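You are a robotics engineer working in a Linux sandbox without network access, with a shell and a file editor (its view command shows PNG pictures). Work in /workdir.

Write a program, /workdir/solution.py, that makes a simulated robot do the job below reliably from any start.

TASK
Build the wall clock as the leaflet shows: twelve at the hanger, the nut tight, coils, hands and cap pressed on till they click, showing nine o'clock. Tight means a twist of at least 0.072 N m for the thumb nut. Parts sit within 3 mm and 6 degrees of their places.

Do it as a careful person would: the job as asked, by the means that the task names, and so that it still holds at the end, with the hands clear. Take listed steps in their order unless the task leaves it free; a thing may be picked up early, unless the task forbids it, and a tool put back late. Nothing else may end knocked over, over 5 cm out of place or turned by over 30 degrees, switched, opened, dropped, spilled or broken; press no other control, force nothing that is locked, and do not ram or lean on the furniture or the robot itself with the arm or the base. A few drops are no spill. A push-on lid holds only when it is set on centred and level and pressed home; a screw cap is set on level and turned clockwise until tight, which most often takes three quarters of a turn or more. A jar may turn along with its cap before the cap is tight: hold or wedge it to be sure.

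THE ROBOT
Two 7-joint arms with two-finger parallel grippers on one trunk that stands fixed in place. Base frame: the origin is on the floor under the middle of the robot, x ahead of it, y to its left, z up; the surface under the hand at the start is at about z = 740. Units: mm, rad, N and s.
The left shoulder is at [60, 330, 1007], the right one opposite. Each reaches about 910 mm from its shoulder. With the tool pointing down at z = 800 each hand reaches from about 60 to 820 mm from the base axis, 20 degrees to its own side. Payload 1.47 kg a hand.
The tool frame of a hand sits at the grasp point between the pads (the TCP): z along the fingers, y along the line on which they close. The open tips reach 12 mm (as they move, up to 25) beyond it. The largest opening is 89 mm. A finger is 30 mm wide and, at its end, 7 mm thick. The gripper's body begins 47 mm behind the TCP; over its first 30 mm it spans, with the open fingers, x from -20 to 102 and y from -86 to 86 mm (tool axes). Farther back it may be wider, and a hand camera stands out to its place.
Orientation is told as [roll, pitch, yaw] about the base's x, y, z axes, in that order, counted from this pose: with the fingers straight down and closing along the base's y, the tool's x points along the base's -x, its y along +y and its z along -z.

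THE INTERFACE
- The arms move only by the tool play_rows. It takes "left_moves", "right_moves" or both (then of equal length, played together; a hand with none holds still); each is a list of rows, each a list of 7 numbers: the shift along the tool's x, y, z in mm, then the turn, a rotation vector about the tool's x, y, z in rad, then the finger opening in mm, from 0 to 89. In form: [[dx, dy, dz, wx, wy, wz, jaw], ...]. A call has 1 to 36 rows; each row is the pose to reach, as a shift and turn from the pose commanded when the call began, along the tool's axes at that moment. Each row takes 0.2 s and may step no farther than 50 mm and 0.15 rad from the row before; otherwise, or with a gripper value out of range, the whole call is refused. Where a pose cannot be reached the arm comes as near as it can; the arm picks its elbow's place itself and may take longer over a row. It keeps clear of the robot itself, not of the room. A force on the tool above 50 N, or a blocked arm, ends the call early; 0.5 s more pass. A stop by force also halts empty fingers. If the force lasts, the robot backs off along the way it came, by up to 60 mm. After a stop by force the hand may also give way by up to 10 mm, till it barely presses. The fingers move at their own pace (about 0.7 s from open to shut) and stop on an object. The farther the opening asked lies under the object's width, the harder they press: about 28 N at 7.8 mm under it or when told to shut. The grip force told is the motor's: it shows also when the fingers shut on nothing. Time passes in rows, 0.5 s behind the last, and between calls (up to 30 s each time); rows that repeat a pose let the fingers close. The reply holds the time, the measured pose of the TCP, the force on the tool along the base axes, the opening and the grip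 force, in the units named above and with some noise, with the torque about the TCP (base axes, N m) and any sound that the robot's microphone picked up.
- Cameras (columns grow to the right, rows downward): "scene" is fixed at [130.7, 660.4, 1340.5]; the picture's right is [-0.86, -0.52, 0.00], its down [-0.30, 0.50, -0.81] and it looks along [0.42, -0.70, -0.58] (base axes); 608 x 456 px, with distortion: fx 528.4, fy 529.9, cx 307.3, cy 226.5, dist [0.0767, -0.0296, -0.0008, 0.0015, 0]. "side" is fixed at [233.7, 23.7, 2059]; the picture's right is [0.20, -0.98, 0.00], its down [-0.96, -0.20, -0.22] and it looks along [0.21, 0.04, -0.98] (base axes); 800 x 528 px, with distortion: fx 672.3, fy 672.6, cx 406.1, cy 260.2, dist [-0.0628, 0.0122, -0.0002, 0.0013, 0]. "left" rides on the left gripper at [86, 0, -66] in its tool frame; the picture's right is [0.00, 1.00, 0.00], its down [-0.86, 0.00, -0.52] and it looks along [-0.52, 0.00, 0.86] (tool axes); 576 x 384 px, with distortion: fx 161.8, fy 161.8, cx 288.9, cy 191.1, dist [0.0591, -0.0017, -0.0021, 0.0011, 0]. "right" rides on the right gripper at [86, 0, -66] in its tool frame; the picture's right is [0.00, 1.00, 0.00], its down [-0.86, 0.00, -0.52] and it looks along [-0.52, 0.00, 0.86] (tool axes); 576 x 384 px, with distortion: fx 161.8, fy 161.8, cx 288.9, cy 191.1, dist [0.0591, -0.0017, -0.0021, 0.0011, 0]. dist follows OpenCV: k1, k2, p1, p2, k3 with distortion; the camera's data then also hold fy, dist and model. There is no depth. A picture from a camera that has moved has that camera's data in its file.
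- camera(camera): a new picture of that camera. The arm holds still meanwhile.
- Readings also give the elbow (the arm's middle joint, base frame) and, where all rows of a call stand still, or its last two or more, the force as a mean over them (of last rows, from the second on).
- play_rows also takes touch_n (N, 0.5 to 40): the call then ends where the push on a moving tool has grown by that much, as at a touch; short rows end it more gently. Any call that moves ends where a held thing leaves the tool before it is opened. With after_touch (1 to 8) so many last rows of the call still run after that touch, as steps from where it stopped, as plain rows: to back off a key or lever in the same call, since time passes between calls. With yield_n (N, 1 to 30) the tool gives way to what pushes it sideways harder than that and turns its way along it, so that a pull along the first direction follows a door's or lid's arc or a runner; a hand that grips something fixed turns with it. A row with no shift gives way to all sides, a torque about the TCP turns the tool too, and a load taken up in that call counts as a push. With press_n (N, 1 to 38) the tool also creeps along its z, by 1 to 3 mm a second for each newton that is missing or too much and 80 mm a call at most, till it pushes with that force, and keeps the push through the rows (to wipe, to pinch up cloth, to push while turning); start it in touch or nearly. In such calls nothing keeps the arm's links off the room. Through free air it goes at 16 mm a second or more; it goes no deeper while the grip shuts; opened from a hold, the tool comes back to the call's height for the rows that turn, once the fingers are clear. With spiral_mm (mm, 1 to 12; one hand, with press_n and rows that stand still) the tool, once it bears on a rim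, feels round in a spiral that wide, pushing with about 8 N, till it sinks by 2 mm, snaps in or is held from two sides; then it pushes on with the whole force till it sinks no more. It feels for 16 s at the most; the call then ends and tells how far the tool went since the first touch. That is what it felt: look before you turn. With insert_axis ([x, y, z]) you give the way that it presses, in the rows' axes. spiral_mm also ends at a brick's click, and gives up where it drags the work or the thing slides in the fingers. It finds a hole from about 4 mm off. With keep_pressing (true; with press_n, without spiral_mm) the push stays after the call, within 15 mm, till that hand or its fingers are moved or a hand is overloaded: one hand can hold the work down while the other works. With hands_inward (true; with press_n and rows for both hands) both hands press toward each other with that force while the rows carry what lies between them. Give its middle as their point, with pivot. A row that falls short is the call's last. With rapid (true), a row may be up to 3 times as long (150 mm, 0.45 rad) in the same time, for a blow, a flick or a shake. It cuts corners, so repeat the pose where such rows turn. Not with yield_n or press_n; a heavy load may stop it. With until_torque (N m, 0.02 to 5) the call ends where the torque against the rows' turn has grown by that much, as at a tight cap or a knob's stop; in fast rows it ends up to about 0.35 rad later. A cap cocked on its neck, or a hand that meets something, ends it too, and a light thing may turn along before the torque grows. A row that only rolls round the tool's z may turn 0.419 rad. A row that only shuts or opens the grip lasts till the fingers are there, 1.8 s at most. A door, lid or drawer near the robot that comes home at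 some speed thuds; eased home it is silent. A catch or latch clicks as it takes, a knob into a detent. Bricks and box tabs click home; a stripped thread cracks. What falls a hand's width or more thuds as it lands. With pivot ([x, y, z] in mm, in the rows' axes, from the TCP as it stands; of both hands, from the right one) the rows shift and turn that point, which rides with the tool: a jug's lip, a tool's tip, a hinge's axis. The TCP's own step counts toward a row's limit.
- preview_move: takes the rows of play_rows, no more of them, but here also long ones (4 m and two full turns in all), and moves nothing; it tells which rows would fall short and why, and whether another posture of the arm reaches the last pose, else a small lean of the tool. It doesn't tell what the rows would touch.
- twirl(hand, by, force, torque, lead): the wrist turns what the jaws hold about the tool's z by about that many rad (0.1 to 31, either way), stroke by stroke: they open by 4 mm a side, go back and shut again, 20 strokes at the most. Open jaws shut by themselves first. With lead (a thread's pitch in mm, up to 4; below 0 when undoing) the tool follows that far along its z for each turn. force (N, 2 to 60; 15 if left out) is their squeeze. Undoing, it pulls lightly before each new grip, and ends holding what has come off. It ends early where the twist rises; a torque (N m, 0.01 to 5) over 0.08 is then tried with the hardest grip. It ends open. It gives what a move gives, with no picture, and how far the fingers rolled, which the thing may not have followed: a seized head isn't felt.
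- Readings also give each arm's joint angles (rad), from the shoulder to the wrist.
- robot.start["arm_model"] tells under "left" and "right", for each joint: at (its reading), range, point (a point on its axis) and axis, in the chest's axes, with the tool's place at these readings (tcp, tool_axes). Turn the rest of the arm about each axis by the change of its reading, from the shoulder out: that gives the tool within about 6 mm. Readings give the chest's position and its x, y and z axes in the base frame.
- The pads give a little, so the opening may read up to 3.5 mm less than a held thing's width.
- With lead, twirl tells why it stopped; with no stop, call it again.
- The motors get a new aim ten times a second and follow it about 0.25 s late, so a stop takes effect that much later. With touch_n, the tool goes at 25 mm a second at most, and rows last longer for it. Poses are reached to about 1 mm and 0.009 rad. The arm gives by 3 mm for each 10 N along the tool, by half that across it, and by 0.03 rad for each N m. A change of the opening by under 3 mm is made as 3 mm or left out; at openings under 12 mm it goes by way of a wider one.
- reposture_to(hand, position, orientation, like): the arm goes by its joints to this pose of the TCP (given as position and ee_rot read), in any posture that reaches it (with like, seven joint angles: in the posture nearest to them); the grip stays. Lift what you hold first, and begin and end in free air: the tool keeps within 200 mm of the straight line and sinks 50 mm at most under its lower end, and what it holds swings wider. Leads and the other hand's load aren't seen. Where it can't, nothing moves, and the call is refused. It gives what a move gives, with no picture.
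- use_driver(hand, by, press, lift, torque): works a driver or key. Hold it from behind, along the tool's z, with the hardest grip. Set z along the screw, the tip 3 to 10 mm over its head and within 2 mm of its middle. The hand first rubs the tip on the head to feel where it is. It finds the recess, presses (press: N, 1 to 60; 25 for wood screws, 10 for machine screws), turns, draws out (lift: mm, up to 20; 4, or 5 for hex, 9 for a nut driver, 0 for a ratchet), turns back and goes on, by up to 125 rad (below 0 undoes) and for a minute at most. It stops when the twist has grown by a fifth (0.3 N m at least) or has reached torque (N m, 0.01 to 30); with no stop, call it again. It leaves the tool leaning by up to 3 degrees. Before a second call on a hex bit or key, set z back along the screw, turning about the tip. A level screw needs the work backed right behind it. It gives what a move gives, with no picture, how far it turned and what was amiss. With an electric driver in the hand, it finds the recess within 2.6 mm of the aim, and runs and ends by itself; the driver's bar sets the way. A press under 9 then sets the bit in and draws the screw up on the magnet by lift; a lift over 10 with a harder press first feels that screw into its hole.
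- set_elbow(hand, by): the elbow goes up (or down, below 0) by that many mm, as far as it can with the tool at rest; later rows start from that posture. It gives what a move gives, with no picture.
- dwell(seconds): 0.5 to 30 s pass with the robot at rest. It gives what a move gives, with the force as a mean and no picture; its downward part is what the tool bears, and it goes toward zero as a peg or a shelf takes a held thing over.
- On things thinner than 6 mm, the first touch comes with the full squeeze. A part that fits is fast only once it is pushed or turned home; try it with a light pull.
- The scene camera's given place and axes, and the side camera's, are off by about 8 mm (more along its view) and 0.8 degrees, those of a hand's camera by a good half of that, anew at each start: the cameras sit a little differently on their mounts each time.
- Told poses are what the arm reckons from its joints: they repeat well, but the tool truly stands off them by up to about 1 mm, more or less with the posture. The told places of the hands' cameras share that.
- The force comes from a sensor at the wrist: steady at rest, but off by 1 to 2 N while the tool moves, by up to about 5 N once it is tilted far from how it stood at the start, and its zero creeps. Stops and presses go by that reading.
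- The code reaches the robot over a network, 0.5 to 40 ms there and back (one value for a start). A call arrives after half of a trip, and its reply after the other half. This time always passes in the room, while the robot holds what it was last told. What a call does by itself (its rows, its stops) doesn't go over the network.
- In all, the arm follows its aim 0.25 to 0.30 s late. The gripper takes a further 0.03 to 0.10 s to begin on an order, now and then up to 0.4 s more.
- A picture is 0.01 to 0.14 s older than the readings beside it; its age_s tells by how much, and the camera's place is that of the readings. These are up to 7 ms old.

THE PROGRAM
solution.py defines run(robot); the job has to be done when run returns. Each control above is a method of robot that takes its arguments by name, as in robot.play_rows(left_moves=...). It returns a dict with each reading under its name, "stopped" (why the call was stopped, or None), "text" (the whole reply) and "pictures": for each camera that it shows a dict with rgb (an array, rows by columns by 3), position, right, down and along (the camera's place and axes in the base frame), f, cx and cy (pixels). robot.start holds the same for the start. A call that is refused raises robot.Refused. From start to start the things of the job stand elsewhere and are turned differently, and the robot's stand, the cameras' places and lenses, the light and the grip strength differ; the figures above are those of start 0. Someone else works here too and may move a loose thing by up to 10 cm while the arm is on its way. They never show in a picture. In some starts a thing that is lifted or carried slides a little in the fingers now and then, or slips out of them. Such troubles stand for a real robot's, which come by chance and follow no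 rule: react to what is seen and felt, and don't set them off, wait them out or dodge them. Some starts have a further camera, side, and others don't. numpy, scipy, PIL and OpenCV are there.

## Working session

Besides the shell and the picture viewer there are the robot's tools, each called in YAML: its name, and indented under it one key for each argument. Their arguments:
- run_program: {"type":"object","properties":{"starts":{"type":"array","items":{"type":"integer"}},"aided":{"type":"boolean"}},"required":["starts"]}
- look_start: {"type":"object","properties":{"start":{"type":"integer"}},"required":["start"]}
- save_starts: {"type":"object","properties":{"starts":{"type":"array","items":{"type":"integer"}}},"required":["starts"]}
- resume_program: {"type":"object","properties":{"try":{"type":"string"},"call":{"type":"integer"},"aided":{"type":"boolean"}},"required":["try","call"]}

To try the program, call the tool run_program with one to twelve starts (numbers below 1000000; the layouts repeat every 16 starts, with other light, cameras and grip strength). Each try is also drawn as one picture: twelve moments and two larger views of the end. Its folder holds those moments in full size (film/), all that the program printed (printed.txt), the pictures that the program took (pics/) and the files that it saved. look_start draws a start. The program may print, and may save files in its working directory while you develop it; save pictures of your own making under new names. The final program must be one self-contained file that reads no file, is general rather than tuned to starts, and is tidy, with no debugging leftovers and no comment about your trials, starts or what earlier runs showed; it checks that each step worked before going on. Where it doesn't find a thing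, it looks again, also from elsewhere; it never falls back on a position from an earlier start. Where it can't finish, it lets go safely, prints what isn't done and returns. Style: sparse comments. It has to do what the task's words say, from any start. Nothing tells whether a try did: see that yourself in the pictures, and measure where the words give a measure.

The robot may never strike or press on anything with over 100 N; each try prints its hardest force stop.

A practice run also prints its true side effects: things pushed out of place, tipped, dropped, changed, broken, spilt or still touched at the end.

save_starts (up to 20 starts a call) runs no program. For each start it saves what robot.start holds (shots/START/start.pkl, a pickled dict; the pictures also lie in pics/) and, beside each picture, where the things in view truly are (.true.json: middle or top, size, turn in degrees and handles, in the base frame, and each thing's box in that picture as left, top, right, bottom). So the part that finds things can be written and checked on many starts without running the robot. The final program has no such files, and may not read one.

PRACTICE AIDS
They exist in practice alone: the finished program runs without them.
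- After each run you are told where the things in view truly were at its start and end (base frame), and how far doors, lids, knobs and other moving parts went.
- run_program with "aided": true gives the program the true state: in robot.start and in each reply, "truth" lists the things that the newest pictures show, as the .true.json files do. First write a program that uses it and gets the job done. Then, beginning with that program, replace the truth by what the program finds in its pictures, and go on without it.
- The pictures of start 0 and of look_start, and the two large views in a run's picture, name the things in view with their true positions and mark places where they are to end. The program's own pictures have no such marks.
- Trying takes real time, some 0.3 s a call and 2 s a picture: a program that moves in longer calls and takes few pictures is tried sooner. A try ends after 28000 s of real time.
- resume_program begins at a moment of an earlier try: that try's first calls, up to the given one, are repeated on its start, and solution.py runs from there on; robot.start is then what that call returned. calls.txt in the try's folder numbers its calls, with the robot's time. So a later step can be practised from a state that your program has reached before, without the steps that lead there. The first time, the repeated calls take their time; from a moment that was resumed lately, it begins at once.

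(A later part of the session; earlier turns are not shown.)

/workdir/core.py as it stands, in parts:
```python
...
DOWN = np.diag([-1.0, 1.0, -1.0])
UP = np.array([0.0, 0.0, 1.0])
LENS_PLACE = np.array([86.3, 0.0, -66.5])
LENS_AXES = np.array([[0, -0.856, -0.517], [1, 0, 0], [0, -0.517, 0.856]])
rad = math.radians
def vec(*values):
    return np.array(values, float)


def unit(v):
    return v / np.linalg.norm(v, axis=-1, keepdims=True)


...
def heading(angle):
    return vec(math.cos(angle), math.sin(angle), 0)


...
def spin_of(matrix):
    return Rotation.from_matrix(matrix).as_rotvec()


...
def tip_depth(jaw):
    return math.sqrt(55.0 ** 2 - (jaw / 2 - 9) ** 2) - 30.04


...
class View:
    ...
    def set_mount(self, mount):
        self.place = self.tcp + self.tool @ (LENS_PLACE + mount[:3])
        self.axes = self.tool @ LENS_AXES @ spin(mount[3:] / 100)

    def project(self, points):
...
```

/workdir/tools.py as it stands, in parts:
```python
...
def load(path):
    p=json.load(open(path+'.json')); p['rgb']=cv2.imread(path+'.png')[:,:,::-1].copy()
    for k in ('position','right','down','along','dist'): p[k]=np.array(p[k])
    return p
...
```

run_program:
  starts: [0]

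```text
start 0: the program ran to its end; ended at 382 s after 380 calls; force stops 0; side effects: none; picture: runs/006_start0/film.png
truly, at the start (base frame, mm): clock movement middle [706.0, -112.0, 776.0], turned 91.0 degrees; pink clock face middle [593.0, 285.0, 768.0], turned -140.0 degrees; hour coil middle [438.0, 20.0, 748.0], turned -64.0 degrees; hour coil middle [426.0, -100.0, 747.0], turned -155.0 degrees; hour coil middle [543.0, -35.0, 760.0], turned -90.0 degrees; hour coil middle [543.0, -95.0, 760.0], turned -90.0 degrees; thumb nut middle [519.0, -138.0, 756.0], turned 101.0 degrees; hour hand middle [610.0, -72.0, 755.0], turned -98.0 degrees; minute hand middle [638.0, -193.0, 755.0], turned -141.0 degrees; pearl cap middle [361.0, -47.0, 746.0], turned -148.0 degrees; clock case middle [571.0, 90.0, 769.0], turned -90.0 degrees; green work board middle [593.0, 90.0, 757.0], turned -90.0 degrees
truly, at the end (base frame, mm): clock movement middle [706.0, -112.0, 776.0], turned 91.0 degrees; pink clock face middle [593.0, 285.0, 768.0], turned -140.0 degrees; hour coil middle [438.0, 20.0, 748.0], turned -64.0 degrees; hour coil middle [426.0, -100.0, 747.0], turned -155.0 degrees; hour coil middle [543.0, -35.0, 760.0], turned -90.0 degrees; hour coil middle [543.0, -95.0, 760.0], turned -90.0 degrees; thumb nut middle [519.0, -138.0, 756.0], turned 101.0 degrees; hour hand middle [691.0, -44.0, 755.0], turned -113.0 degrees; minute hand middle [638.0, -193.0, 755.0], turned -141.0 degrees; pearl cap middle [361.0, -47.0, 746.0], turned -148.0 degrees; green work board middle [593.0, 90.0, 757.0], turned -90.0 degrees; clock case middle [571.0, 90.0, 769.0], turned -90.0 degrees; clock leaflet middle [881.0, 82.0, 873.0],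 turned -89.0 degrees
0.0008 -0.0033  0.0016]
203 [610, -72, 755] 60 0 [-0.55  0.29  0.24] [-0.65 -0.01  0.04] [0.002  0.002  0.0014]
209 [610, -72, 755] 60 30 [ 0.76 -0.33 -0.33] [ 0.56 -0.03  0.77] [-0.0002 -0.0004  0.0003]
217 [519, -138, 756] -30 0 [-0.11 -0.45  0.74] [ 0.39 -1.25  0.44] [-0.002  0.003 -0.002]
223 [519, -138, 756] -120 0 [-0.45  0.91 -0.36] [-0.35  0.21 -0.56] [-0.002   0.002   0.0038]
229 [519, -138, 756] -120 -25 [0.19 0.   0.16] [-0.21  0.   -0.04] [ 0.0015 -0.0013 -0.0011]
237 [519, -138, 756] 60 0 [-0.15 -1.11  1.54] [-0.05  0.69  0.94] [ 0.      0.     -0.0016]
243 [519, -138, 756] 60 30 [-0.54 -0.63 -1.23] [-0.44  1.07 -0.23] [-0.0007  0.0036  0.0012]
251 [361, -47, 746] -30 0 [ 0.39 -0.45  0.54] [-0.01  0.25 -0.16] [ 0.     0.    -0.004]
257 [361, -47, 746] -120 0 [ 0.35 -0.89  0.74] [-0.05  0.01 -0.46] [ 0.003   0.005  -0.0032]
263 [361, -47, 746] -120 -25 [0.49 0.7  1.16] [-0.11 -0.8  -0.24] [ 0.002  -0.0033  0.0044]
271 [361, -47, 746] 60 0 [-0.35 -0.11  0.94] [-0.65  0.19  0.14] [ 0.002   0.002  -0.0016]
277 [361, -47, 746] 60 30 [ 1.26 -0.03 -0.03] [-0.54  0.17  0.07] [ 0.0068 -0.0024  0.0003]
285 [426, -100, 747] -30 0 [ 0.29 -0.55  0.24] [ 0.39 -0.35 -0.06] [0.    0.    0.003]
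291 [426, -100, 747] -120 0 [-0.05 -0.19 -0.16] [-0.05 -0.29  0.14] [-0.002  -0.003   0.0018]
297 [426, -100, 747] -120 -25 [ 0.09  0.1  -0.64] [-0.21  0.   -0.44] [ 0.0049 -0.0023 -0.0002]
305 [426, -100, 747] 60 0 [-0.25  0.19 -0.36] [ 0.35 -0.01 -0.56] [ 0.007  -0.002  -0.0036]
311 [426, -100, 747] 60 30 [1.96 3.47 0.37] [1.86 3.57 0.27] [-0.0022  0.1066  0.0002]
321 [706, -112, 775] 20 0 [ 0.89 -0.29  0.52] [0.09 1.11 0.62] [-0.003  -0.     -0.0015]
327 [706, -112, 775] -60 0 [-0.42 -0.34 -0.38] [-0.92  0.16 -0.88] [-0.007  -0.004  -0.0064]
334 [706, -112, 775] 100 0 [-0.57 -0.43  0.32] [ 0.03  0.17 -0.08] [0.002  0.002  0.0033]
340 [706, -112, 775] 100 -20 [-0.08  0.01  0.4 ] [ 0.12 -0.19 -0.3 ] [-0.0012  0.0049  0.0021]
346 [706, -112, 775] 140 -10 [-0.15  0.22  0.45] [ 0.05  0.32 -0.25] [0.0005 0.0015 0.0031]
354 [638, -193, 755] 20 0 [-0.69  0.35  0.24] [ 0.71 -0.05  0.24] [ 0.002  -0.      0.0035]
360 [638, -193, 755] -60 0 [ 0.15  0.61 -0.06] [-0.65 -0.89 -0.46] [-0.007   0.005   0.0006]
368 [638, -193, 755] 100 0 [-0.17  0.45 -0.46] [ 0.03 -0.75 -0.96] [ 0.     -0.007  -0.0037]
374 [638, -193, 755] 100 -20 [0.32 0.05 0.55] [-0.28  0.25 -0.05] [ 0.0061 -0.0001  0.0031]
380 [638, -193, 755] 140 -10 [0.47 0.47 0.82] [-0.13 -0.33 -0.88] [-0.0035 -0.0035  0.0031]
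```

```bash
cd /workdir; cat runs/006_start0/printed.txt | cut -c1-150; sed -n 3,18p runs/006_start0/log.txt | cut -c1-320
```

```text
24 [593, 285, 765] 0 0 [-0.02 -0.2   0.64] [0.98 0.4  1.04] [0.     0.     0.0056]
30 [593, 285, 765] -70 0 [-0.48 -0.76  0.04] [ 0.12 -0.16  0.74] [ 0.005  -0.002   0.0071]
36 [593, 285, 765] -140 0 [-0.04  0.5  -0.36] [ 0.06 -0.4  -0.16] [-0.005   0.002  -0.0021]
42 [593, 285, 765] -80 20 [ 0.03 -0.24  0.6 ] [-0.27 -0.04 -0.3 ] [0.0098 0.006  0.0035]
48 [593, 285, 765] 0 -20 [-0.03  0.3   0.63] [-0.63 -0.5  -0.57] [-0.0032  0.0069 -0.0034]
54 [593, 285, 765] 60 0 [ 0.29  0.5  -0.06] [ 0.19 -0.2  -0.46] [ 0.004  -0.      0.0014]
60 [593, 285, 765] 120 0 [ 0.71 -0.3  -0.06] [-0.39  0.1   0.24] [ 0.001  -0.      0.0002]
66 [593, 285, 765] 60 -20 [ 0.99  0.07 -0.37] [ 0.59 -0.03 -0.17] [-0.0019 -0.0021  0.0004]
69 [593, 285, 765] 0 20 [-0.27 -0.4   0.  ] [-0.17 -0.1   0.  ] [-0.0045  0.0021 -0.0015]
77 [593, 285, 765] 0 0 [-0.92 -1.2   0.94] [0.38 0.6  0.34] [ 0.004  -0.002   0.0016]
85 [558, 90, 772] 0 0 [ 0.08 -1.2   0.84] [ 0.18  0.2  -0.26] [-0.003  -0.002   0.0016]
91 [558, 90, 772] -70 0 [-0.38 -0.06  0.64] [-0.18 -0.16 -0.46] [ 0.002   0.     -0.0019]
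97 [558, 90, 772] -140 0 [0.06 0.4  0.54] [-0.04 -0.4   0.64] [ 0.002  -0.004  -0.0001]
103 [558, 90, 772] -80 20 [-0.17  0.46 -0.1 ] [ 0.33  0.96 -0.7 ] [ 0.0007 -0.0029  0.0034]
109 [558, 90, 772] 0 -20 [-0.63 -0.7   0.33] [-0.13 -0.1  -0.07] [ 0.0034 -0.0011 -0.0043]
115 [558, 90, 772] 60 0 [-0.61  0.1  -0.26] [-0.11  0.2   0.24] [ 0.009  -0.      0.0004]
121 [558, 90, 772] 120 0 [0.31 0.   0.14] [0.41 0.   0.14] [ 0.001  -0.001  -0.0018]
127 [558, 90, 772] 60 -20 [-1.21 -0.73  0.93] [-0.21  0.17  0.63] [-0.0035 -0.0001  0.0013]
133 [558, 90, 772] 0 20 [-0.57 -0.   -1.  ] [ 0.33 -0.   -0.6 ] [-0.0041  0.0001  0.0004]
141 [558, 90, 772] 0 0 [-0.12 -0.4   1.84] [0.08 0.2  0.44] [ 0.001   0.001  -0.0036]
149 [543, -35, 760] -30 0 [-0.41  0.05  0.44] [-0.61 -0.35  0.04] [-0.002 -0.005 -0.002]
155 [543, -35, 760] -120 0 [0.75 0.21 0.94] [0.15 0.91 0.64] [ 0.001  -0.      0.0018]
161 [543, -35, 760] -120 -25 [-0.21  0.1  -0.64] [-0.71  0.7  -0.44] [-0.001  -0.0013  0.0044]
169 [543, -35, 760] 60 0 [ 0.35 -0.31  1.24] [-0.05 -0.31  0.14] [ 0.003  -0.005  -0.0036]
175 [543, -35, 760] 60 30 [ 0.36 -0.43 -0.13] [ 0.56  0.17 -0.13] [-0.0037 -0.0034 -0.0057]
183 [610, -72, 755] -30 0 [-0.21 -0.35  0.04] [-0.51 -0.15  0.34] [-0.002  0.     0.002]
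189 [610, -72, 755] -120 0 [-0.05  0.01 -0.36] [ 0.55  0.31 -0.16] [-0.005  -0.     -0.0022]
195 [610, -72, 755] -120 -25 [-0.61  0.3  -1.04] [-0.51 -0.6  -0.14] [ 0.0008 -0.0033  0.0016]
203 [610, -72, 755] 60 0 [-0.55  0.29  0.24] [-0.65 -0.01  0.04] [0.002  0.002  0.0014]
209 [610, -72, 755] 60 30 [ 0.76 -0.33 -0.33] [ 0.56 -0.03  0.77] [-0.0002 -0.0004  0.0003]
217 [519, -138, 756] -30 0 [-0.11 -0.45  0.74] [ 0.39 -1.25  0.44] [-0.002  0.003 -0.002]
223 [519, -138, 756] -120 0 [-0.45  0.91 -0.36] [-0.35  0.21 -0.56] [-0.002   0.002   0.0038]
229 [519, -138, 756] -120 -25 [0.19 0.   0.16] [-0.21  0.   -0.04] [ 0.0015 -0.0013 -0.0011]
237 [519, -138, 756] 60 0 [-0.15 -1.11  1.54] [-0.05  0.69  0.94] [ 0.      0.     -0.0016]
243 [519, -138, 756] 60 30 [-0.54 -0.63 -1.23] [-0.44  1.07 -0.23] [-0.0007  0.0036  0.0012]
251 [361, -47, 746] -30 0 [ 0.39 -0.45  0.54] [-0.01  0.25 -0.16] [ 0.     0.    -0.004]
257 [361, -47, 746] -120 0 [ 0.35 -0.89  0.74] [-0.05  0.01 -0.46] [ 0.003   0.005  -0.0032]
263 [361, -47, 746] -120 -25 [0.49 0.7  1.16] [-0.11 -0.8  -0.24] [ 0.002  -0.0033  0.0044]
271 [361, -47, 746] 60 0 [-0.35 -0.11  0.94] [-0.65  0.19  0.14] [ 0.002   0.002  -0.0016]
277 [361, -47, 746] 60 30 [ 1.26 -0.03 -0.03] [-0.54  0.17  0.07] [ 0.0068 -0.0024  0.0003]
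285 [426, -100, 747] -30 0 [ 0.29 -0.55  0.24] [ 0.39 -0.35 -0.06] [0.    0.    0.003]
291 [426, -100, 747] -120 0 [-0.05 -0.19 -0.16] [-0.05 -0.29  0.14] [-0.002  -0.003   0.0018]
297 [426, -100, 747] -120 -25 [ 0.09  0.1  -0.64] [-0.21  0.   -0.44] [ 0.0049 -0.0023 -0.0002]
305 [426, -100, 747] 60 0 [-0.25  0.19 -0.36] [ 0.35 -0.01 -0.56] [ 0.007  -0.002  -0.0036]
311 [426, -100, 747] 60 30 [1.96 3.47 0.37] [1.86 3.57 0.27] [-0.0022  0.1066  0.0002]
321 [706, -112, 775] 20 0 [ 0.89 -0.29  0.52] [0.09 1.11 0.62] [-0.003  -0.     -0.0015]
327 [706, -112, 775] -60 0 [-0.42 -0.34 -0.38] [-0.92  0.16 -0.88] [-0.007  -0.004  -0.0064]
334 [706, -112, 775] 100 0 [-0.57 -0.43  0.32] [ 0.03  0.17 -0.08] [0.002  0.002  0.0033]
340 [706, -112, 775] 100 -20 [-0.08  0.01  0.4 ] [ 0.12 -0.19 -0.3 ] [-0.0012  0.0049  0.0021]
346 [706, -112, 775] 140 -10 [-0.15  0.22  0.45] [ 0.05  0.32 -0.25] [0.0005 0.0015 0.0031]
354 [638, -193, 755] 20 0 [-0.69  0.35  0.24] [ 0.71 -0.05  0.24] [ 0.002  -0.      0.0035]
360 [638, -193, 755] -60 0 [ 0.15  0.61 -0.06] [-0.65 -0.89 -0.46] [-0.007   0.005   0.0006]
368 [638, -193, 755] 100 0 [-0.17  0.45 -0.46] [ 0.03 -0.75 -0.96] [ 0.     -0.007  -0.0037]
374 [638, -193, 755] 100 -20 [0.32 0.05 0.55] [-0.28  0.25 -0.05] [ 0.0061 -0.0001  0.0031]
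380 [638, -193, 755] 140 -10 [0.47 0.47 0.82] [-0.13 -0.33 -0.88] [-0.0035 -0.0035  0.0031]
3 play_rows left=(5, [0.0, 0.0, 0.0, 0.0, 0.0, 0.0, 89.0]) -> 8.9 [400.4, 299.5, 799.9] [0.0, -0.005, 3.14] [0.0, -0.1, 0.1] [0.02, 0.0, 0.0] 88.9 0.0 []
4 camera left
5 play_rows left=(5, [0.0, 0.0, 0.0, 0.0, 0.0, 0.0, 56.0]) -> 10.9 [400.4, 299.5, 799.9] [0.0, -0.005, 3.14] [0.0, -0.2, 0.1] [0.03, 0.0, 0.0] 55.9 0.1 []
6 camera left
7 play_rows left=(5, [0.0, 0.0, 0.0, 0.0, 0.0, 0.0, 22.0]) -> 12.9 [400.4, 299.5, 799.9] [0.0, -0.005, 3.14] [0.1, -0.1, 0.0] [0.02, 0.0, 0.0] 22.1 0.1 []
8 camera left
9 play_rows left=(5, [0.0, 0.0, 0.0, 0.0, 0.0, 0.0, 0.0]) -> 14.7 [400.4, 299.5, 799.9] [0.0, -0.005, 3.14] [0.1, -0.1, 0.1] [0.02, 0.01, 0.0] 0.0 22.1 []
10 camera left
11 play_rows left=(1, [0.12, 0.0, 25.0, 0.0, 0.0, 0.0, 0.0]) -> 15.5 [400.2, 300.0, 775.1] [0.0, -0.007, 3.14] [-0.3, -0.1, 0.0] [0.02, -0.05, 0.0] 0.0 22.1 []
12 play_rows left=(10, [0.14, 0.0, 20.0, 0.0, 0.0, 0.0, 0.0]) touch_n=3 -> 17.6 [400.5, 299.9, 764.5] [0.0, -0.006, 3.14] [-0.6, -0.1, 0.6] [0.02, -0.03, 0.02] 0.0 22.9 ["stopped in row 8 (left hand): the force on the tool changed by as much as was asked; the commanded pose now lies on the row's line, as far along as t
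13 play_rows left=(1, [-0.18, -0.0, -30.0, 0.0, 0.0, 0.0, 0.0]) -> 18.5 [399.3, 300.2, 794.2] [0.0, 0.002, 3.14] [0.2, 0.0, -0.3] [0.01, 0.01, 0.0] 0.0 22.4 []
14 play_rows left=(5, [0.0, 0.0, 0.0, 0.0, 0.0, 0.0, 89.0]) -> 20.7 [399.4, 300.1, 794.1] [0.0, 0.002, 3.14] [-0.3, -0.2, -0.2] [0.03, -0.05, 0.0] 88.9 0.0 []
15 play_rows left=(25, [-0.1, 0.0, 50.0, 0.0, 0.0, 0.0, 89.0]) touch_n=3 -> 25.9 [400.2, 300.2, 752.3] [0.0, 0.002, 3.14] [0.2, -0.2, 0.4] [0.03, 0.02, 0.01] 88.9 0.2 ["stopped in row 23 (left hand): the force on the tool changed by as much as was asked; the commanded pose now lies on the row's line, as far along as th
16 play_rows left=(2, [0.12, 0.0, -60.0, 0.0, 0.0, 0.0, 89.0]) -> 26.9 [399.5, 299.9, 811.9] [0.0, 0.003, 3.138] [-0.3, 0.1, -0.2] [-0.01, -0.04, 0.01] 88.9 0.0 []
17 play_rows left=(2, [0.14, 0.0, -48.1, 0.0, 0.0, 0.0, 89.0]) -> 27.8 [399.4, 300.2, 860.9] [0.0, 0.003, 3.14] [-0.3, -0.2, 0.3] [0.03, -0.05, 0.0] 88.9 0.0 []
18 reposture_to hand=left position=[589.42, 285.0, 890.0] orientation=[0.0, 0.0, 3.14] -> 29.4 [589.6, 285.3, 889.8] [0.0, -0.002, 3.14] [-0.1, -0.3, 0.1] [0.04, -0.02, 0.01] 88.9 0.0 []
```

```bash
cd /workdir; grep -m1 "stopped in row 8" runs/006_start0/log.txt | cut -c150-; cat > t2.py <<'E'
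from core import *
import pickle, glob, re
np.set_printoptions(precision=2,suppress=True,linewidth=170)
def lv(run,n,mount=np.zeros(6),told=False):
    r=pickle.load(open(f'runs/{run}/c{n:03d}.pkl','rb'))
    side=list(r['pictures'])[0]; p=r['pictures'][side]
    R=Rotation.from_euler('xyz',r[side+'_ee_rot']).as_matrix()@DOWN; t=np.array(r[side+'_position'])
    if told:
        A=np.stack([p['right'],p['down'],p['along']],1)
        R=Rotation.from_matrix(A@LENS_AXES.T).as_matrix(); t=p['position']-R@LENS_PLACE
    v=View(p,t,R,mount); v.reply=r; v.side=side
    return v
def dark(p,h,r=7):
    h=np.array(h,float)
    g=p.rgb.astype(np.float32).mean(2)
    for it in range(5):
        t=np.arange(-r,r+0.01,0.25); xx,yy=np.meshgrid(t,t)
        uv=p.project(h+np.stack([xx,yy,0*xx],-1)).astype(np.float32)
        w=cv2.remap(g,uv[...,0],uv[...,1],cv2.INTER_LINEAR)
        m=np.clip(np.percentile(w,75)*0.75-w,0,np.percentile(w,75)*0.3)*(xx**2+yy**2<r*r)
        h[:2]+=[(m*xx).sum()/m.sum(),(m*yy).sum()/m.sum()]
    return p.project(h)
def montage(ims, cols, path='v/a.png'):
    h=max(i.shape[0] for i in ims); w=max(i.shape[1] for i in ims)
    rows=(len(ims)+cols-1)//cols
    o=np.zeros((rows*h,cols*w,3),np.uint8)
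    for k,i in enumerate(ims):
        o[(k//cols)*h:(k//cols)*h+i.shape[0],(k%cols)*w:(k%cols)*w+i.shape[1]]=i
    cv2.imwrite(path,o[:,:,::-1])
E
cat > e.py <<'E'
from t2 import *
run='006_start0'
ns=[24,30,36,42,48,54,60,66,69,77]
for n in ns[:10]+[85,91,97,251,257,321,327,334]:
    a,b=lv(run,n),lv(run,n,told=True); print(n,b.place-a.place,spin_of(b.axes@a.axes.T)*1000)
for told in (False,True):
    vs=[lv(run,n,told=told) for n in ns]
    a=rad(-50)
    H=np.array([[593,285,766]]+[[593+60*math.cos(a+k*np.pi/2),285+60*math.sin(a+k*np.pi/2),766] for k in range(4)],float)
    x=vec(-5,0,5,0,0,0)
    for it in range(2):
        for v in vs: v.set_mount(x)
        obs=[[dark(p,h) for h in H] for p in vs]
        def res(w):
            for v in vs: v.set_mount(w[:6])
            return np.r_[np.concatenate([(p.project(w[6:].reshape(5,3))-o).ravel() for p,o in zip(vs,obs)]),w[:6]*0.02]
        s=least_squares(res,np.r_[x,H.ravel()],loss='soft_l1',f_scale=0.3)
        x=s.x[:6];H=s.x[6:].reshape(5,3)
    print(x);print(H[0],H[:,2]);print(s.fun[:-6].reshape(10,5,2).mean(1).T, s.fun[:-6].std()); print(np.linalg.norm(H-H[0],axis=1))
# move noise
E=[];prev=None
import ast
for l in open(f'runs/{run}/log.txt'):
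    m=re.match(r'(\d+) play_rows (left|right)=(\(.*?\)) -> \S+ (\[.*?\]) (\[.*?\])',l)
    m2=re.search(r'-> \S+ (\[.*?\]) (\[.*?\])',l)
    if m and prev:
        row=np.array(ast.literal_eval(m[3])[1]); p=np.array(ast.literal_eval(m[4]))
        E.append([np.linalg.norm(row[:3]),*(p-prev[0]-prev[1]@row[:3])])
    elif m2: E.append([np.nan]*4)
    if m2: prev=(np.array(ast.literal_eval(m2[1])),Rotation.from_euler('xyz',ast.literal_eval(m2[2])).as_matrix()@DOWN)
E=np.array(E); ok=(E[:,0]<3)&(np.abs(E[:,1:]).max(1)<2.5)
print('small moves',E[ok,1:].std(0),'auto',[np.corrcoef(E[:-1][ok[:-1]&ok[1:],k],E[1:][ok[:-1]&ok[1:],k])[0,1] for k in (1,2,3)])
for lo,hi in ((0,.4),(.4,.7),(.7,1.2),(1.2,3),(3,200)):
    o=(E[:,0]>lo)&(E[:,0]<=hi)&(np.abs(E[:,1:]).max(1)<2.5); print(lo,hi,o.sum(),E[o,1:].std(0))
E
python3 e.py
```

```text
.03, 0.02] 0.0 22.9 ["stopped in row 8 (left hand): the force on the tool changed by as much as was asked; the commanded pose now lies on the row's line, as far along as the tool got"]
24 [-1.8   0.42 -0.1 ] [-1.77 -0.37  0.01]
30 [-1.56  0.54 -0.07] [-0.44  0.6  -0.65]
36 [-1.46  0.36  0.27] [-1.38  0.42  0.99]
42 [-1.46  0.55  0.05] [-1.92 -0.28 -0.34]
48 [-1.36  0.41  0.15] [-1.98  0.94  0.67]
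54 [-1.22  0.77  0.3 ] [-1.17  1.02  0.85]
60 [-1.58  0.3   0.  ] [-1.46 -0.54 -0.43]
66 [-1.37  0.28  0.01] [-2.1  -0.68 -0.86]
69 [-1.24  0.63  0.22] [-1.09  0.22  0.19]
77 [-1.47  0.4   0.23] [-0.47 -0.11  0.13]
85 [-1.47  0.36  0.23] [-1.79  0.65  0.27]
91 [-1.59  0.51  0.  ] [-1.53 -0.08  0.23]
97 [-1.57  0.19 -0.04] [-1.83 -1.34  0.1 ]
251 [-1.67  0.35  0.1 ] [-1.25  0.13  0.07]
257 [-1.42  0.49 -0.07] [-1.27  0.65 -0.24]
321 [-0.01  0.59  0.4 ] [-1.73  1.49 -0.42]
327 [-0.13  0.51  0.06] [-0.92  0.5  -0.07]
334 [-0.38  0.65  0.07] [-1.59  0.67  0.82]
[-5.03 -0.13  6.5   0.26  0.2   0.8 ]
[592.96 285.26 765.65] [765.65 766.26 766.03 765.95 765.97]
[[-0.01 -0.04 -0.02  0.14  0.23 -0.03  0.03 -0.13 -0.15  0.01]
 [-0.07  0.    0.09 -0.05  0.04 -0.    0.11 -0.1   0.01 -0.01]] 0.11595247594903245
[ 0.   60.43 60.47 60.41 60.41]
[-4.95 -0.27  5.93  0.29  0.28  0.67]
[591.48 285.52 766.17] [766.17 766.86 766.42 766.37 766.55]
[[-0.11 -0.06 -0.04  0.22  0.08 -0.01  0.19 -0.29  0.03 -0.03]
 [-0.19 -0.13  0.17 -0.09  0.07  0.2  -0.01 -0.11  0.08  0.  ]] 0.15265325355682482
[ 0.   60.49 60.57 60.51 60.47]
small moves [0.42 0.42 0.5 ] auto [np.float64(-0.4214130972714909), np.float64(-0.5033463616317913), np.float64(-0.3624273292394063)]
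0 0.4 26 [0.33 0.33 0.39]
0.4 0.7 78 [0.44 0.36 0.46]
0.7 1.2 82 [0.42 0.5  0.5 ]
1.2 3 26 [0.46 0.47 0.63]
3 200 71 [0.49 0.48 0.62]
```

```bash
cd /workdir; cat >> t2.py <<'E'
M0=vec(-5.03,-0.13,6.5,0.26,0.2,0.8)
def ring(c,r,z=None,axis=UP,n=60):
    c=np.array(c,float)
    if z is not None: c=vec(c[0],c[1],z)
    a=unit(np.cross(axis,[0.3,0.9,0.1])); b=np.cross(axis,a); t=np.linspace(0,2*np.pi,n,endpoint=False)
    return c+r*(np.cos(t)[:,None]*a+np.sin(t)[:,None]*b)
def zoom(v,c,half,S,pts=(),gamma=1.0):
    u0,v0=np.round(v.project(np.array(c,float))).astype(int)-half
    pad=cv2.copyMakeBorder(v.rgb,200,200,200,200,0)
    im=cv2.resize(pad[v0+200:v0+200+2*half,u0+200:u0+200+2*half],None,fx=S,fy=S,interpolation=cv2.INTER_CUBIC)
    im=(255*(im/255.)**gamma).astype(np.uint8)
    cols=[(255,0,0),(0,0,255),(255,0,255),(0,200,255),(255,255,0),(0,255,0)]
    for k,P in enumerate(pts):
        for uv in (v.project(np.array(P,float).reshape(-1,3))-[u0,v0]+0.5)*S-0.5:
            cv2.circle(im,tuple(np.round(uv).astype(int)),1,cols[k%6],-1)
    return im
def elev(v,c,z0,z1,half,S):
    """picture on the vertical plane through c that faces the camera, 1 mm ticks"""
    d=v.place-np.array([c[0],c[1],0]); d[2]=0; d=unit(d); e=np.cross(UP,d)
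    a,b=np.meshgrid(np.arange(-half,half,1/S),np.arange(z1,z0,-1/S))
    uv=v.project(vec(c[0],c[1],0)+a[...,None]*e+b[...,None]*UP).astype(np.float32)
    im=cv2.remap(v.rgb,uv[...,0],uv[...,1],cv2.INTER_CUBIC)
    for z in range(z0,z1):
        if z%2==0:
            for y in range(-half+half%2,half,2): cv2.circle(im,(int((y+half)*S),int((z1-z)*S)),2 if (z%10==0 or y==0) else 1,(255,0,0) if z%10==0 else (0,0,255),-1)
    return im
E
cat > e.py <<'E'
from t2 import *
run='006_start0'
c=vec(558,90,0)
pins=[c+60.4*heading(k*np.pi/2) for k in range(4)]
ims=[]
for n in (85,91,109):
    v=lv(run,n,M0)
    sq=lambda h,z:[c+[a*h,b*h,z] for a in (-1,1) for b in (-1,1)]
    ims.append(zoom(v,[565,90,770],100,4,[ring(c,78,775,n=100),ring(c,70,775,n=100),np.vstack([ring(p,5.5,775,n=14) for p in pins]),[p+[0,0,786] for p in pins],sq(29,765)+sq(32,765)]))
v=lv(run,109,M0); ims[2]=np.hstack([elev(v,pins[2],750,795,11,16),elev(lv(run,127,M0),pins[2],750,795,11,16)])
v=lv(run,24,M0)
f=vec(593,285.2,0)
ims.append(zoom(v,[593,285,770],100,4,[ring(f,80,775,n=100),ring(f,72,766,n=100),ring(f,4,766,n=12),ring(f+60.4*heading(rad(-50)),3.5,766,n=12)]))
montage(ims,2)
E
python3 e.py
```

```text
(no output)
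```

View /workdir/v/a.png

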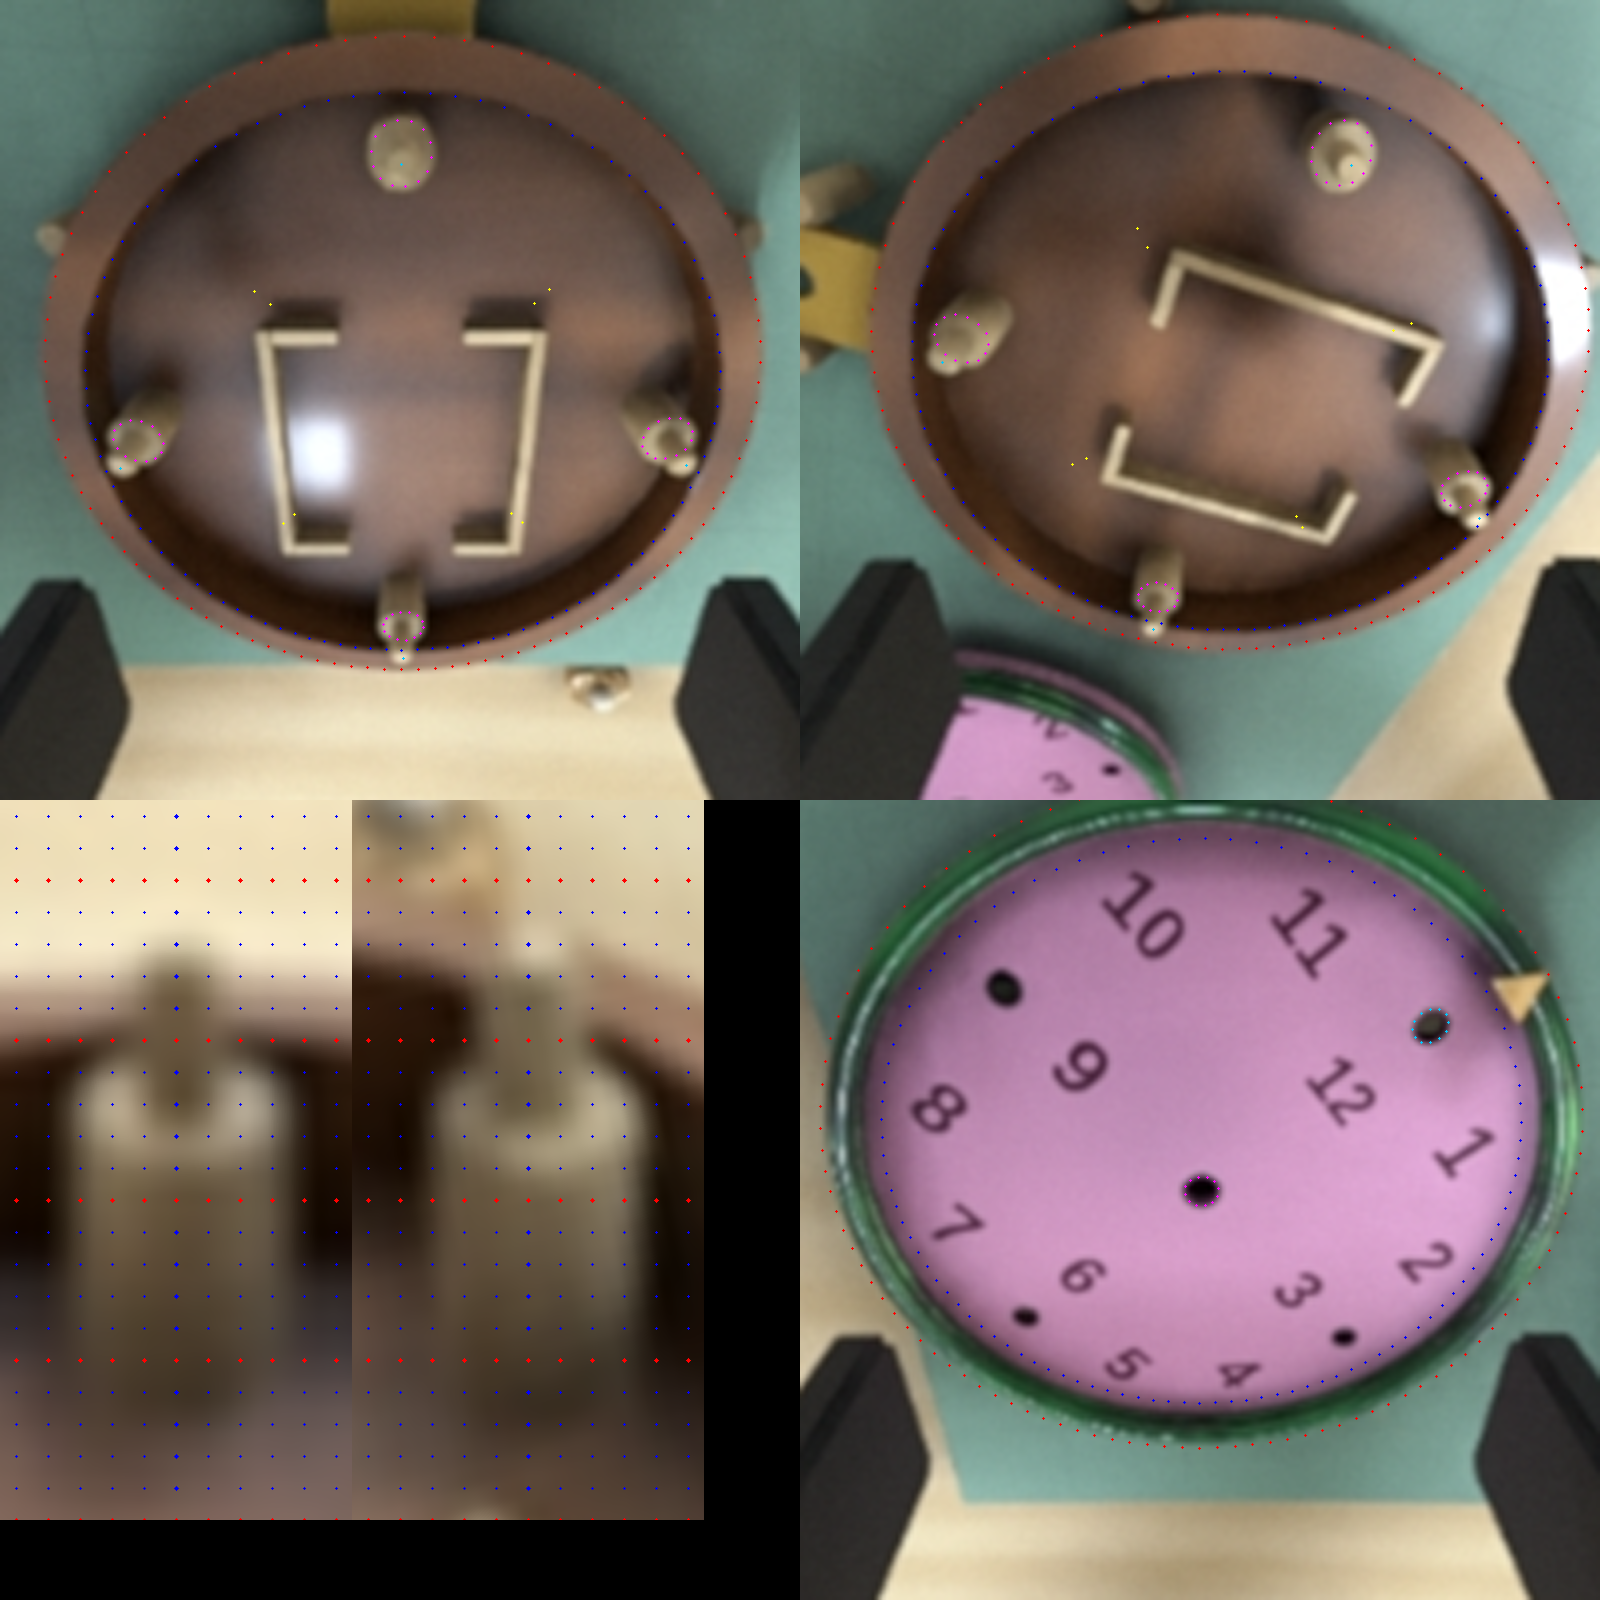

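```bash
cd /workdir; cat > e.py <<'E'
from t2 import *
run='006_start0'
ims=[]
for n,w in ((4,88.9),(6,55.9),(8,22.1)):
    v=lv(run,n,M0); t=tip_depth(w); T=lambda P:v.tcp+np.array(P,float)@v.tool.T
    L=lambda a,b:np.linspace(a,b,12)
    ims.append(zoom(v,T([0,w/2+5,t-8]),30,10,[T(L([15,w/2,t],[-15,w/2,t])),T(L([15,w/2,t],[15,w/2,t-22])),T(L([16,w/2+7,t],[16,w/2+7,t-22])),T(L([-15,w/2,t],[-15,w/2,t-22])),T(L([16,w/2+2,t],[16,w/2+7,t]))],0.7))
# bay top height by agreement of views
c=vec(558,90,0)
for z in (760,762,764,765,766,767,768,770):
    a,b=np.meshgrid(np.arange(-45,35,.25),np.arange(-40,40,.25),indexing='ij'); P=c+np.stack([a,b,z+0*a],-1)
    o=[]
    for n in (85,91,97,103,115,121,133):
        v=lv(run,n,M0); uv=v.project(P).astype(np.float32); o.append(cv2.remap(v.rgb[...,1],uv[...,0],uv[...,1],cv2.INTER_LINEAR))
    m=np.min(o,0); print(z,(m.astype(float)**2).mean())
    if z==764: 
        keep=m; 
        print('x prof',np.round(m[:,55:85].mean(1)[10:60]).astype(int),np.round(m[:,55:85].mean(1)[250:300]).astype(int))
        print('y prof',np.round(m[100:200].mean(0)[20:60]).astype(int),np.round(m[100:200].mean(0)[260:300]).astype(int))
im=cv2.resize(np.dstack([keep]*3),(640,640))
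for k in range(0,640,40): im[k,::4]=(255,0,0); im[::4,k]=(255,0,0)
ims.append(im)
montage(ims,4)
E
python3 e.py
```

```text
760 4103.15802734375
762 4229.8590625
764 4413.8340234375
x prof [ 82  82  82  82  85  89  94 101 109 117 106  93  86  80  73  67  61  56  55  55  55  54  51  50  49  48  46  44  42  41  39  38  37  37  38  39  40  40  41  42  43  44
  45  47  49  51  53  56  58  61] [ 42  41  41  42  43  45  46  53  63  73  80  85  89  92  94  98 101 106 111 118 103  87  72  56  47  46  45  43  43  43  42  42  42  42  42  42  43  43  44  44  45  46
  47  49  50  52  53  54  54  55]
y prof [58 57 58 58 59 59 59 59 59 59 60 61 61 61 63 68 75 84 90 90 89 87 86 86 86 85 85 83 80 75 68 63 59 56 53 51 51 51 51 52] [52 51 50 50 49 49 49 49 49 49 51 53 57 61 66 71 74 76 77 78 79 81 83 86 91 94 85 78 73 69 66 63 60 56 53 51 49 48 48 48]
765 4604.42578125
766 4913.15044921875
767 5306.5389453125
768 5619.553505859375
770 5483.5670703125
```

View /workdir/v/a.png

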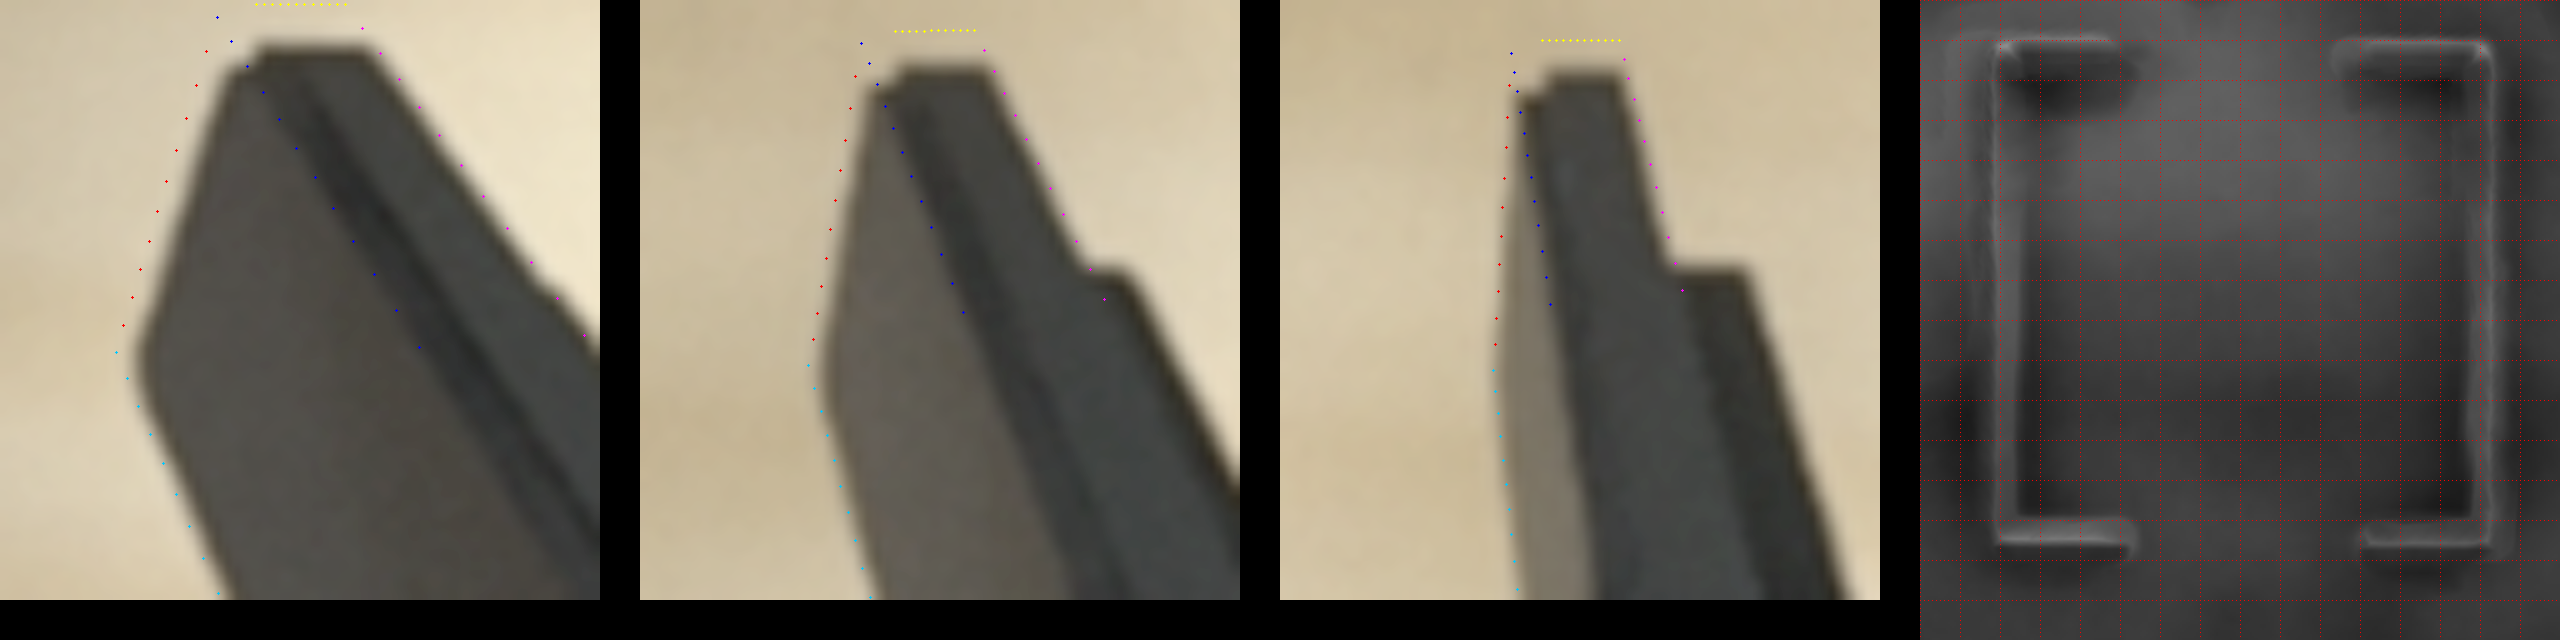

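```bash
cd /workdir; cat >> t2.py <<'E'
def sample(im,uv):
    uv=np.asarray(uv,np.float32); s=uv.shape[:-1]; u=uv.reshape(-1,2); n=len(u); w=1024
    u=np.vstack([u,np.zeros((-n%w,2),np.float32)]).reshape(-1,w,2)
    o=cv2.remap(im,u,None,cv2.INTER_LINEAR,borderMode=cv2.BORDER_REPLICATE)
    return o.reshape(-1,*im.shape[2:])[:n].reshape(*s,*im.shape[2:])
def edgefit(v,a,b,n=12,reach=4):
    """subpixel dark->bright edge points along segment a-b (world), outside on the left normal"""
    g=cv2.GaussianBlur(v.rgb.astype(np.float32).mean(2),(0,0),0.6)
    uv=v.project(np.linspace(a,b,n)); t=unit(uv[-1]-uv[0]); nn=vec(t[1],-t[0])
    s=np.arange(-reach,reach+.01,.1); pr=sample(g,uv[:,None]+s[:,None]*nn)
    d=np.abs(np.gradient(pr,axis=1)); d=np.clip(d-0.5*d.max(1,keepdims=True),0,None)
    off=(d*s).sum(1)/d.sum(1)
    return uv+off[:,None]*nn,off
E
cat > e.py <<'E'
from t2 import *
run='006_start0'
# edges of the +y finger relative to (0,w/2,tip)
E={'back':([-15,0,-18],[-15,0,-6]),'end':([-10,0,-1.5],[9,0,-1.5]),'top':([16,3.0,-3.5],[16,5.5,-3.5]),'outer':([16,6.7,-5],[16,6.7,-13])}
for n,w in ((4,88.9),(6,55.9),(8,22.1)):
    v=lv(run,n,M0); t=tip_depth(w)
    for k,(a,b) in E.items():
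        o=[]
        for sg in (1,-1):
            T=lambda P:v.tcp+((np.array(P,float)+[0,w/2,t])*[1,sg,1])@v.tool.T
            A,B=(T(a),T(b)) if sg>0 else (T(b),T(a))
            uv,off=edgefit(v,A,B,reach=3); o.append(off[::sg][[0,3,6,9,11]])
        print(w,k,*o)
c=vec(558,90,0)
for z in (769,):
    a,b=np.meshgrid(np.arange(-45,35,.25),np.arange(-40,40,.25),indexing='ij'); P=c+np.stack([a,b,z+0*a],-1)
    m=np.median([sample(lv(run,n,M0).rgb[...,1].astype(np.float32),lv(run,n,M0).project(P)) for n in (85,91,97,103,115,121,133)],0)
    def edges(p,x):
        d=np.gradient(p); return [round(x[i],2) for i in range(1,len(d)-1) if abs(d[i])>0.35*abs(d).max() and abs(d[i])>=abs(d[i-1]) and abs(d[i])>abs(d[i+1])]
    print('x',edges(m[:,60:80].mean(1),a[:,0]),'y',edges(m[100:200].mean(0),b[0]),'gap',edges(m[22:26].mean(0),b[0]),edges(m[262:266].mean(0),b[0]))
E
python3 e.py
```

```text
88.9 back [-0.4  -0.53 -0.51 -0.49 -0.46] [-1.52 -1.3  -1.19 -1.29 -1.32]
88.9 end [-0.53 -0.64 -0.56 -0.51 -0.71] [-0.84 -0.75 -0.74 -0.8  -0.73]
88.9 top [0.27 0.3  0.29 0.26 0.26] [1.23 1.27 1.27 1.24 1.25]
88.9 outer [0.18 0.32 0.32 0.2  0.3 ] [0.66 0.68 0.73 0.81 0.92]
55.9 back [-0.38 -0.29 -0.21 -0.32 -0.46] [-1.12 -0.8  -0.9  -0.91 -1.06]
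55.9 end [-0.28 -0.4  -0.42 -0.48 -0.52] [-0.66 -0.78 -0.72 -0.56 -0.76]
55.9 top [0.24 0.24 0.23 0.23 0.21] [0.87 0.88 0.9  0.89 0.91]
55.9 outer [0.2  0.2  0.27 0.42 0.47] [0.49 0.63 0.58 0.58 0.7 ]
22.1 back [-0.04 -0.02  0.06  0.1   0.  ] [-0.46 -0.65 -0.37 -0.53 -0.55]
22.1 end [ 0.23 -0.05  0.05 -0.73 -0.54] [-0.29 -0.47 -0.25 -0.7  -0.6 ]
22.1 top [0.4  0.45 0.48 0.44 0.41] [0.62 0.57 0.54 0.58 0.59]
22.1 outer [-0.06  0.17  0.08  0.13  0.07] [0.17 0.25 0.27 0.28 0.32]
x [np.float64(-40.0), np.float64(-37.0), np.float64(-36.5), np.float64(20.75), np.float64(24.0), np.float64(24.75)] y [np.float64(-32.0), np.float64(-28.5), np.float64(28.75), np.float64(32.25)] gap [np.float64(-31.5), np.float64(-14.25), np.float64(-13.5), np.float64(-12.75), np.float64(14.75), np.float64(30.5), np.float64(32.25), np.float64(33.5)] [np.float64(-32.25), np.float64(-31.75), np.float64(-28.75), np.float64(-13.5), np.float64(14.25), np.float64(28.5), np.float64(29.5), np.float64(31.5), np.float64(32.5)]
```

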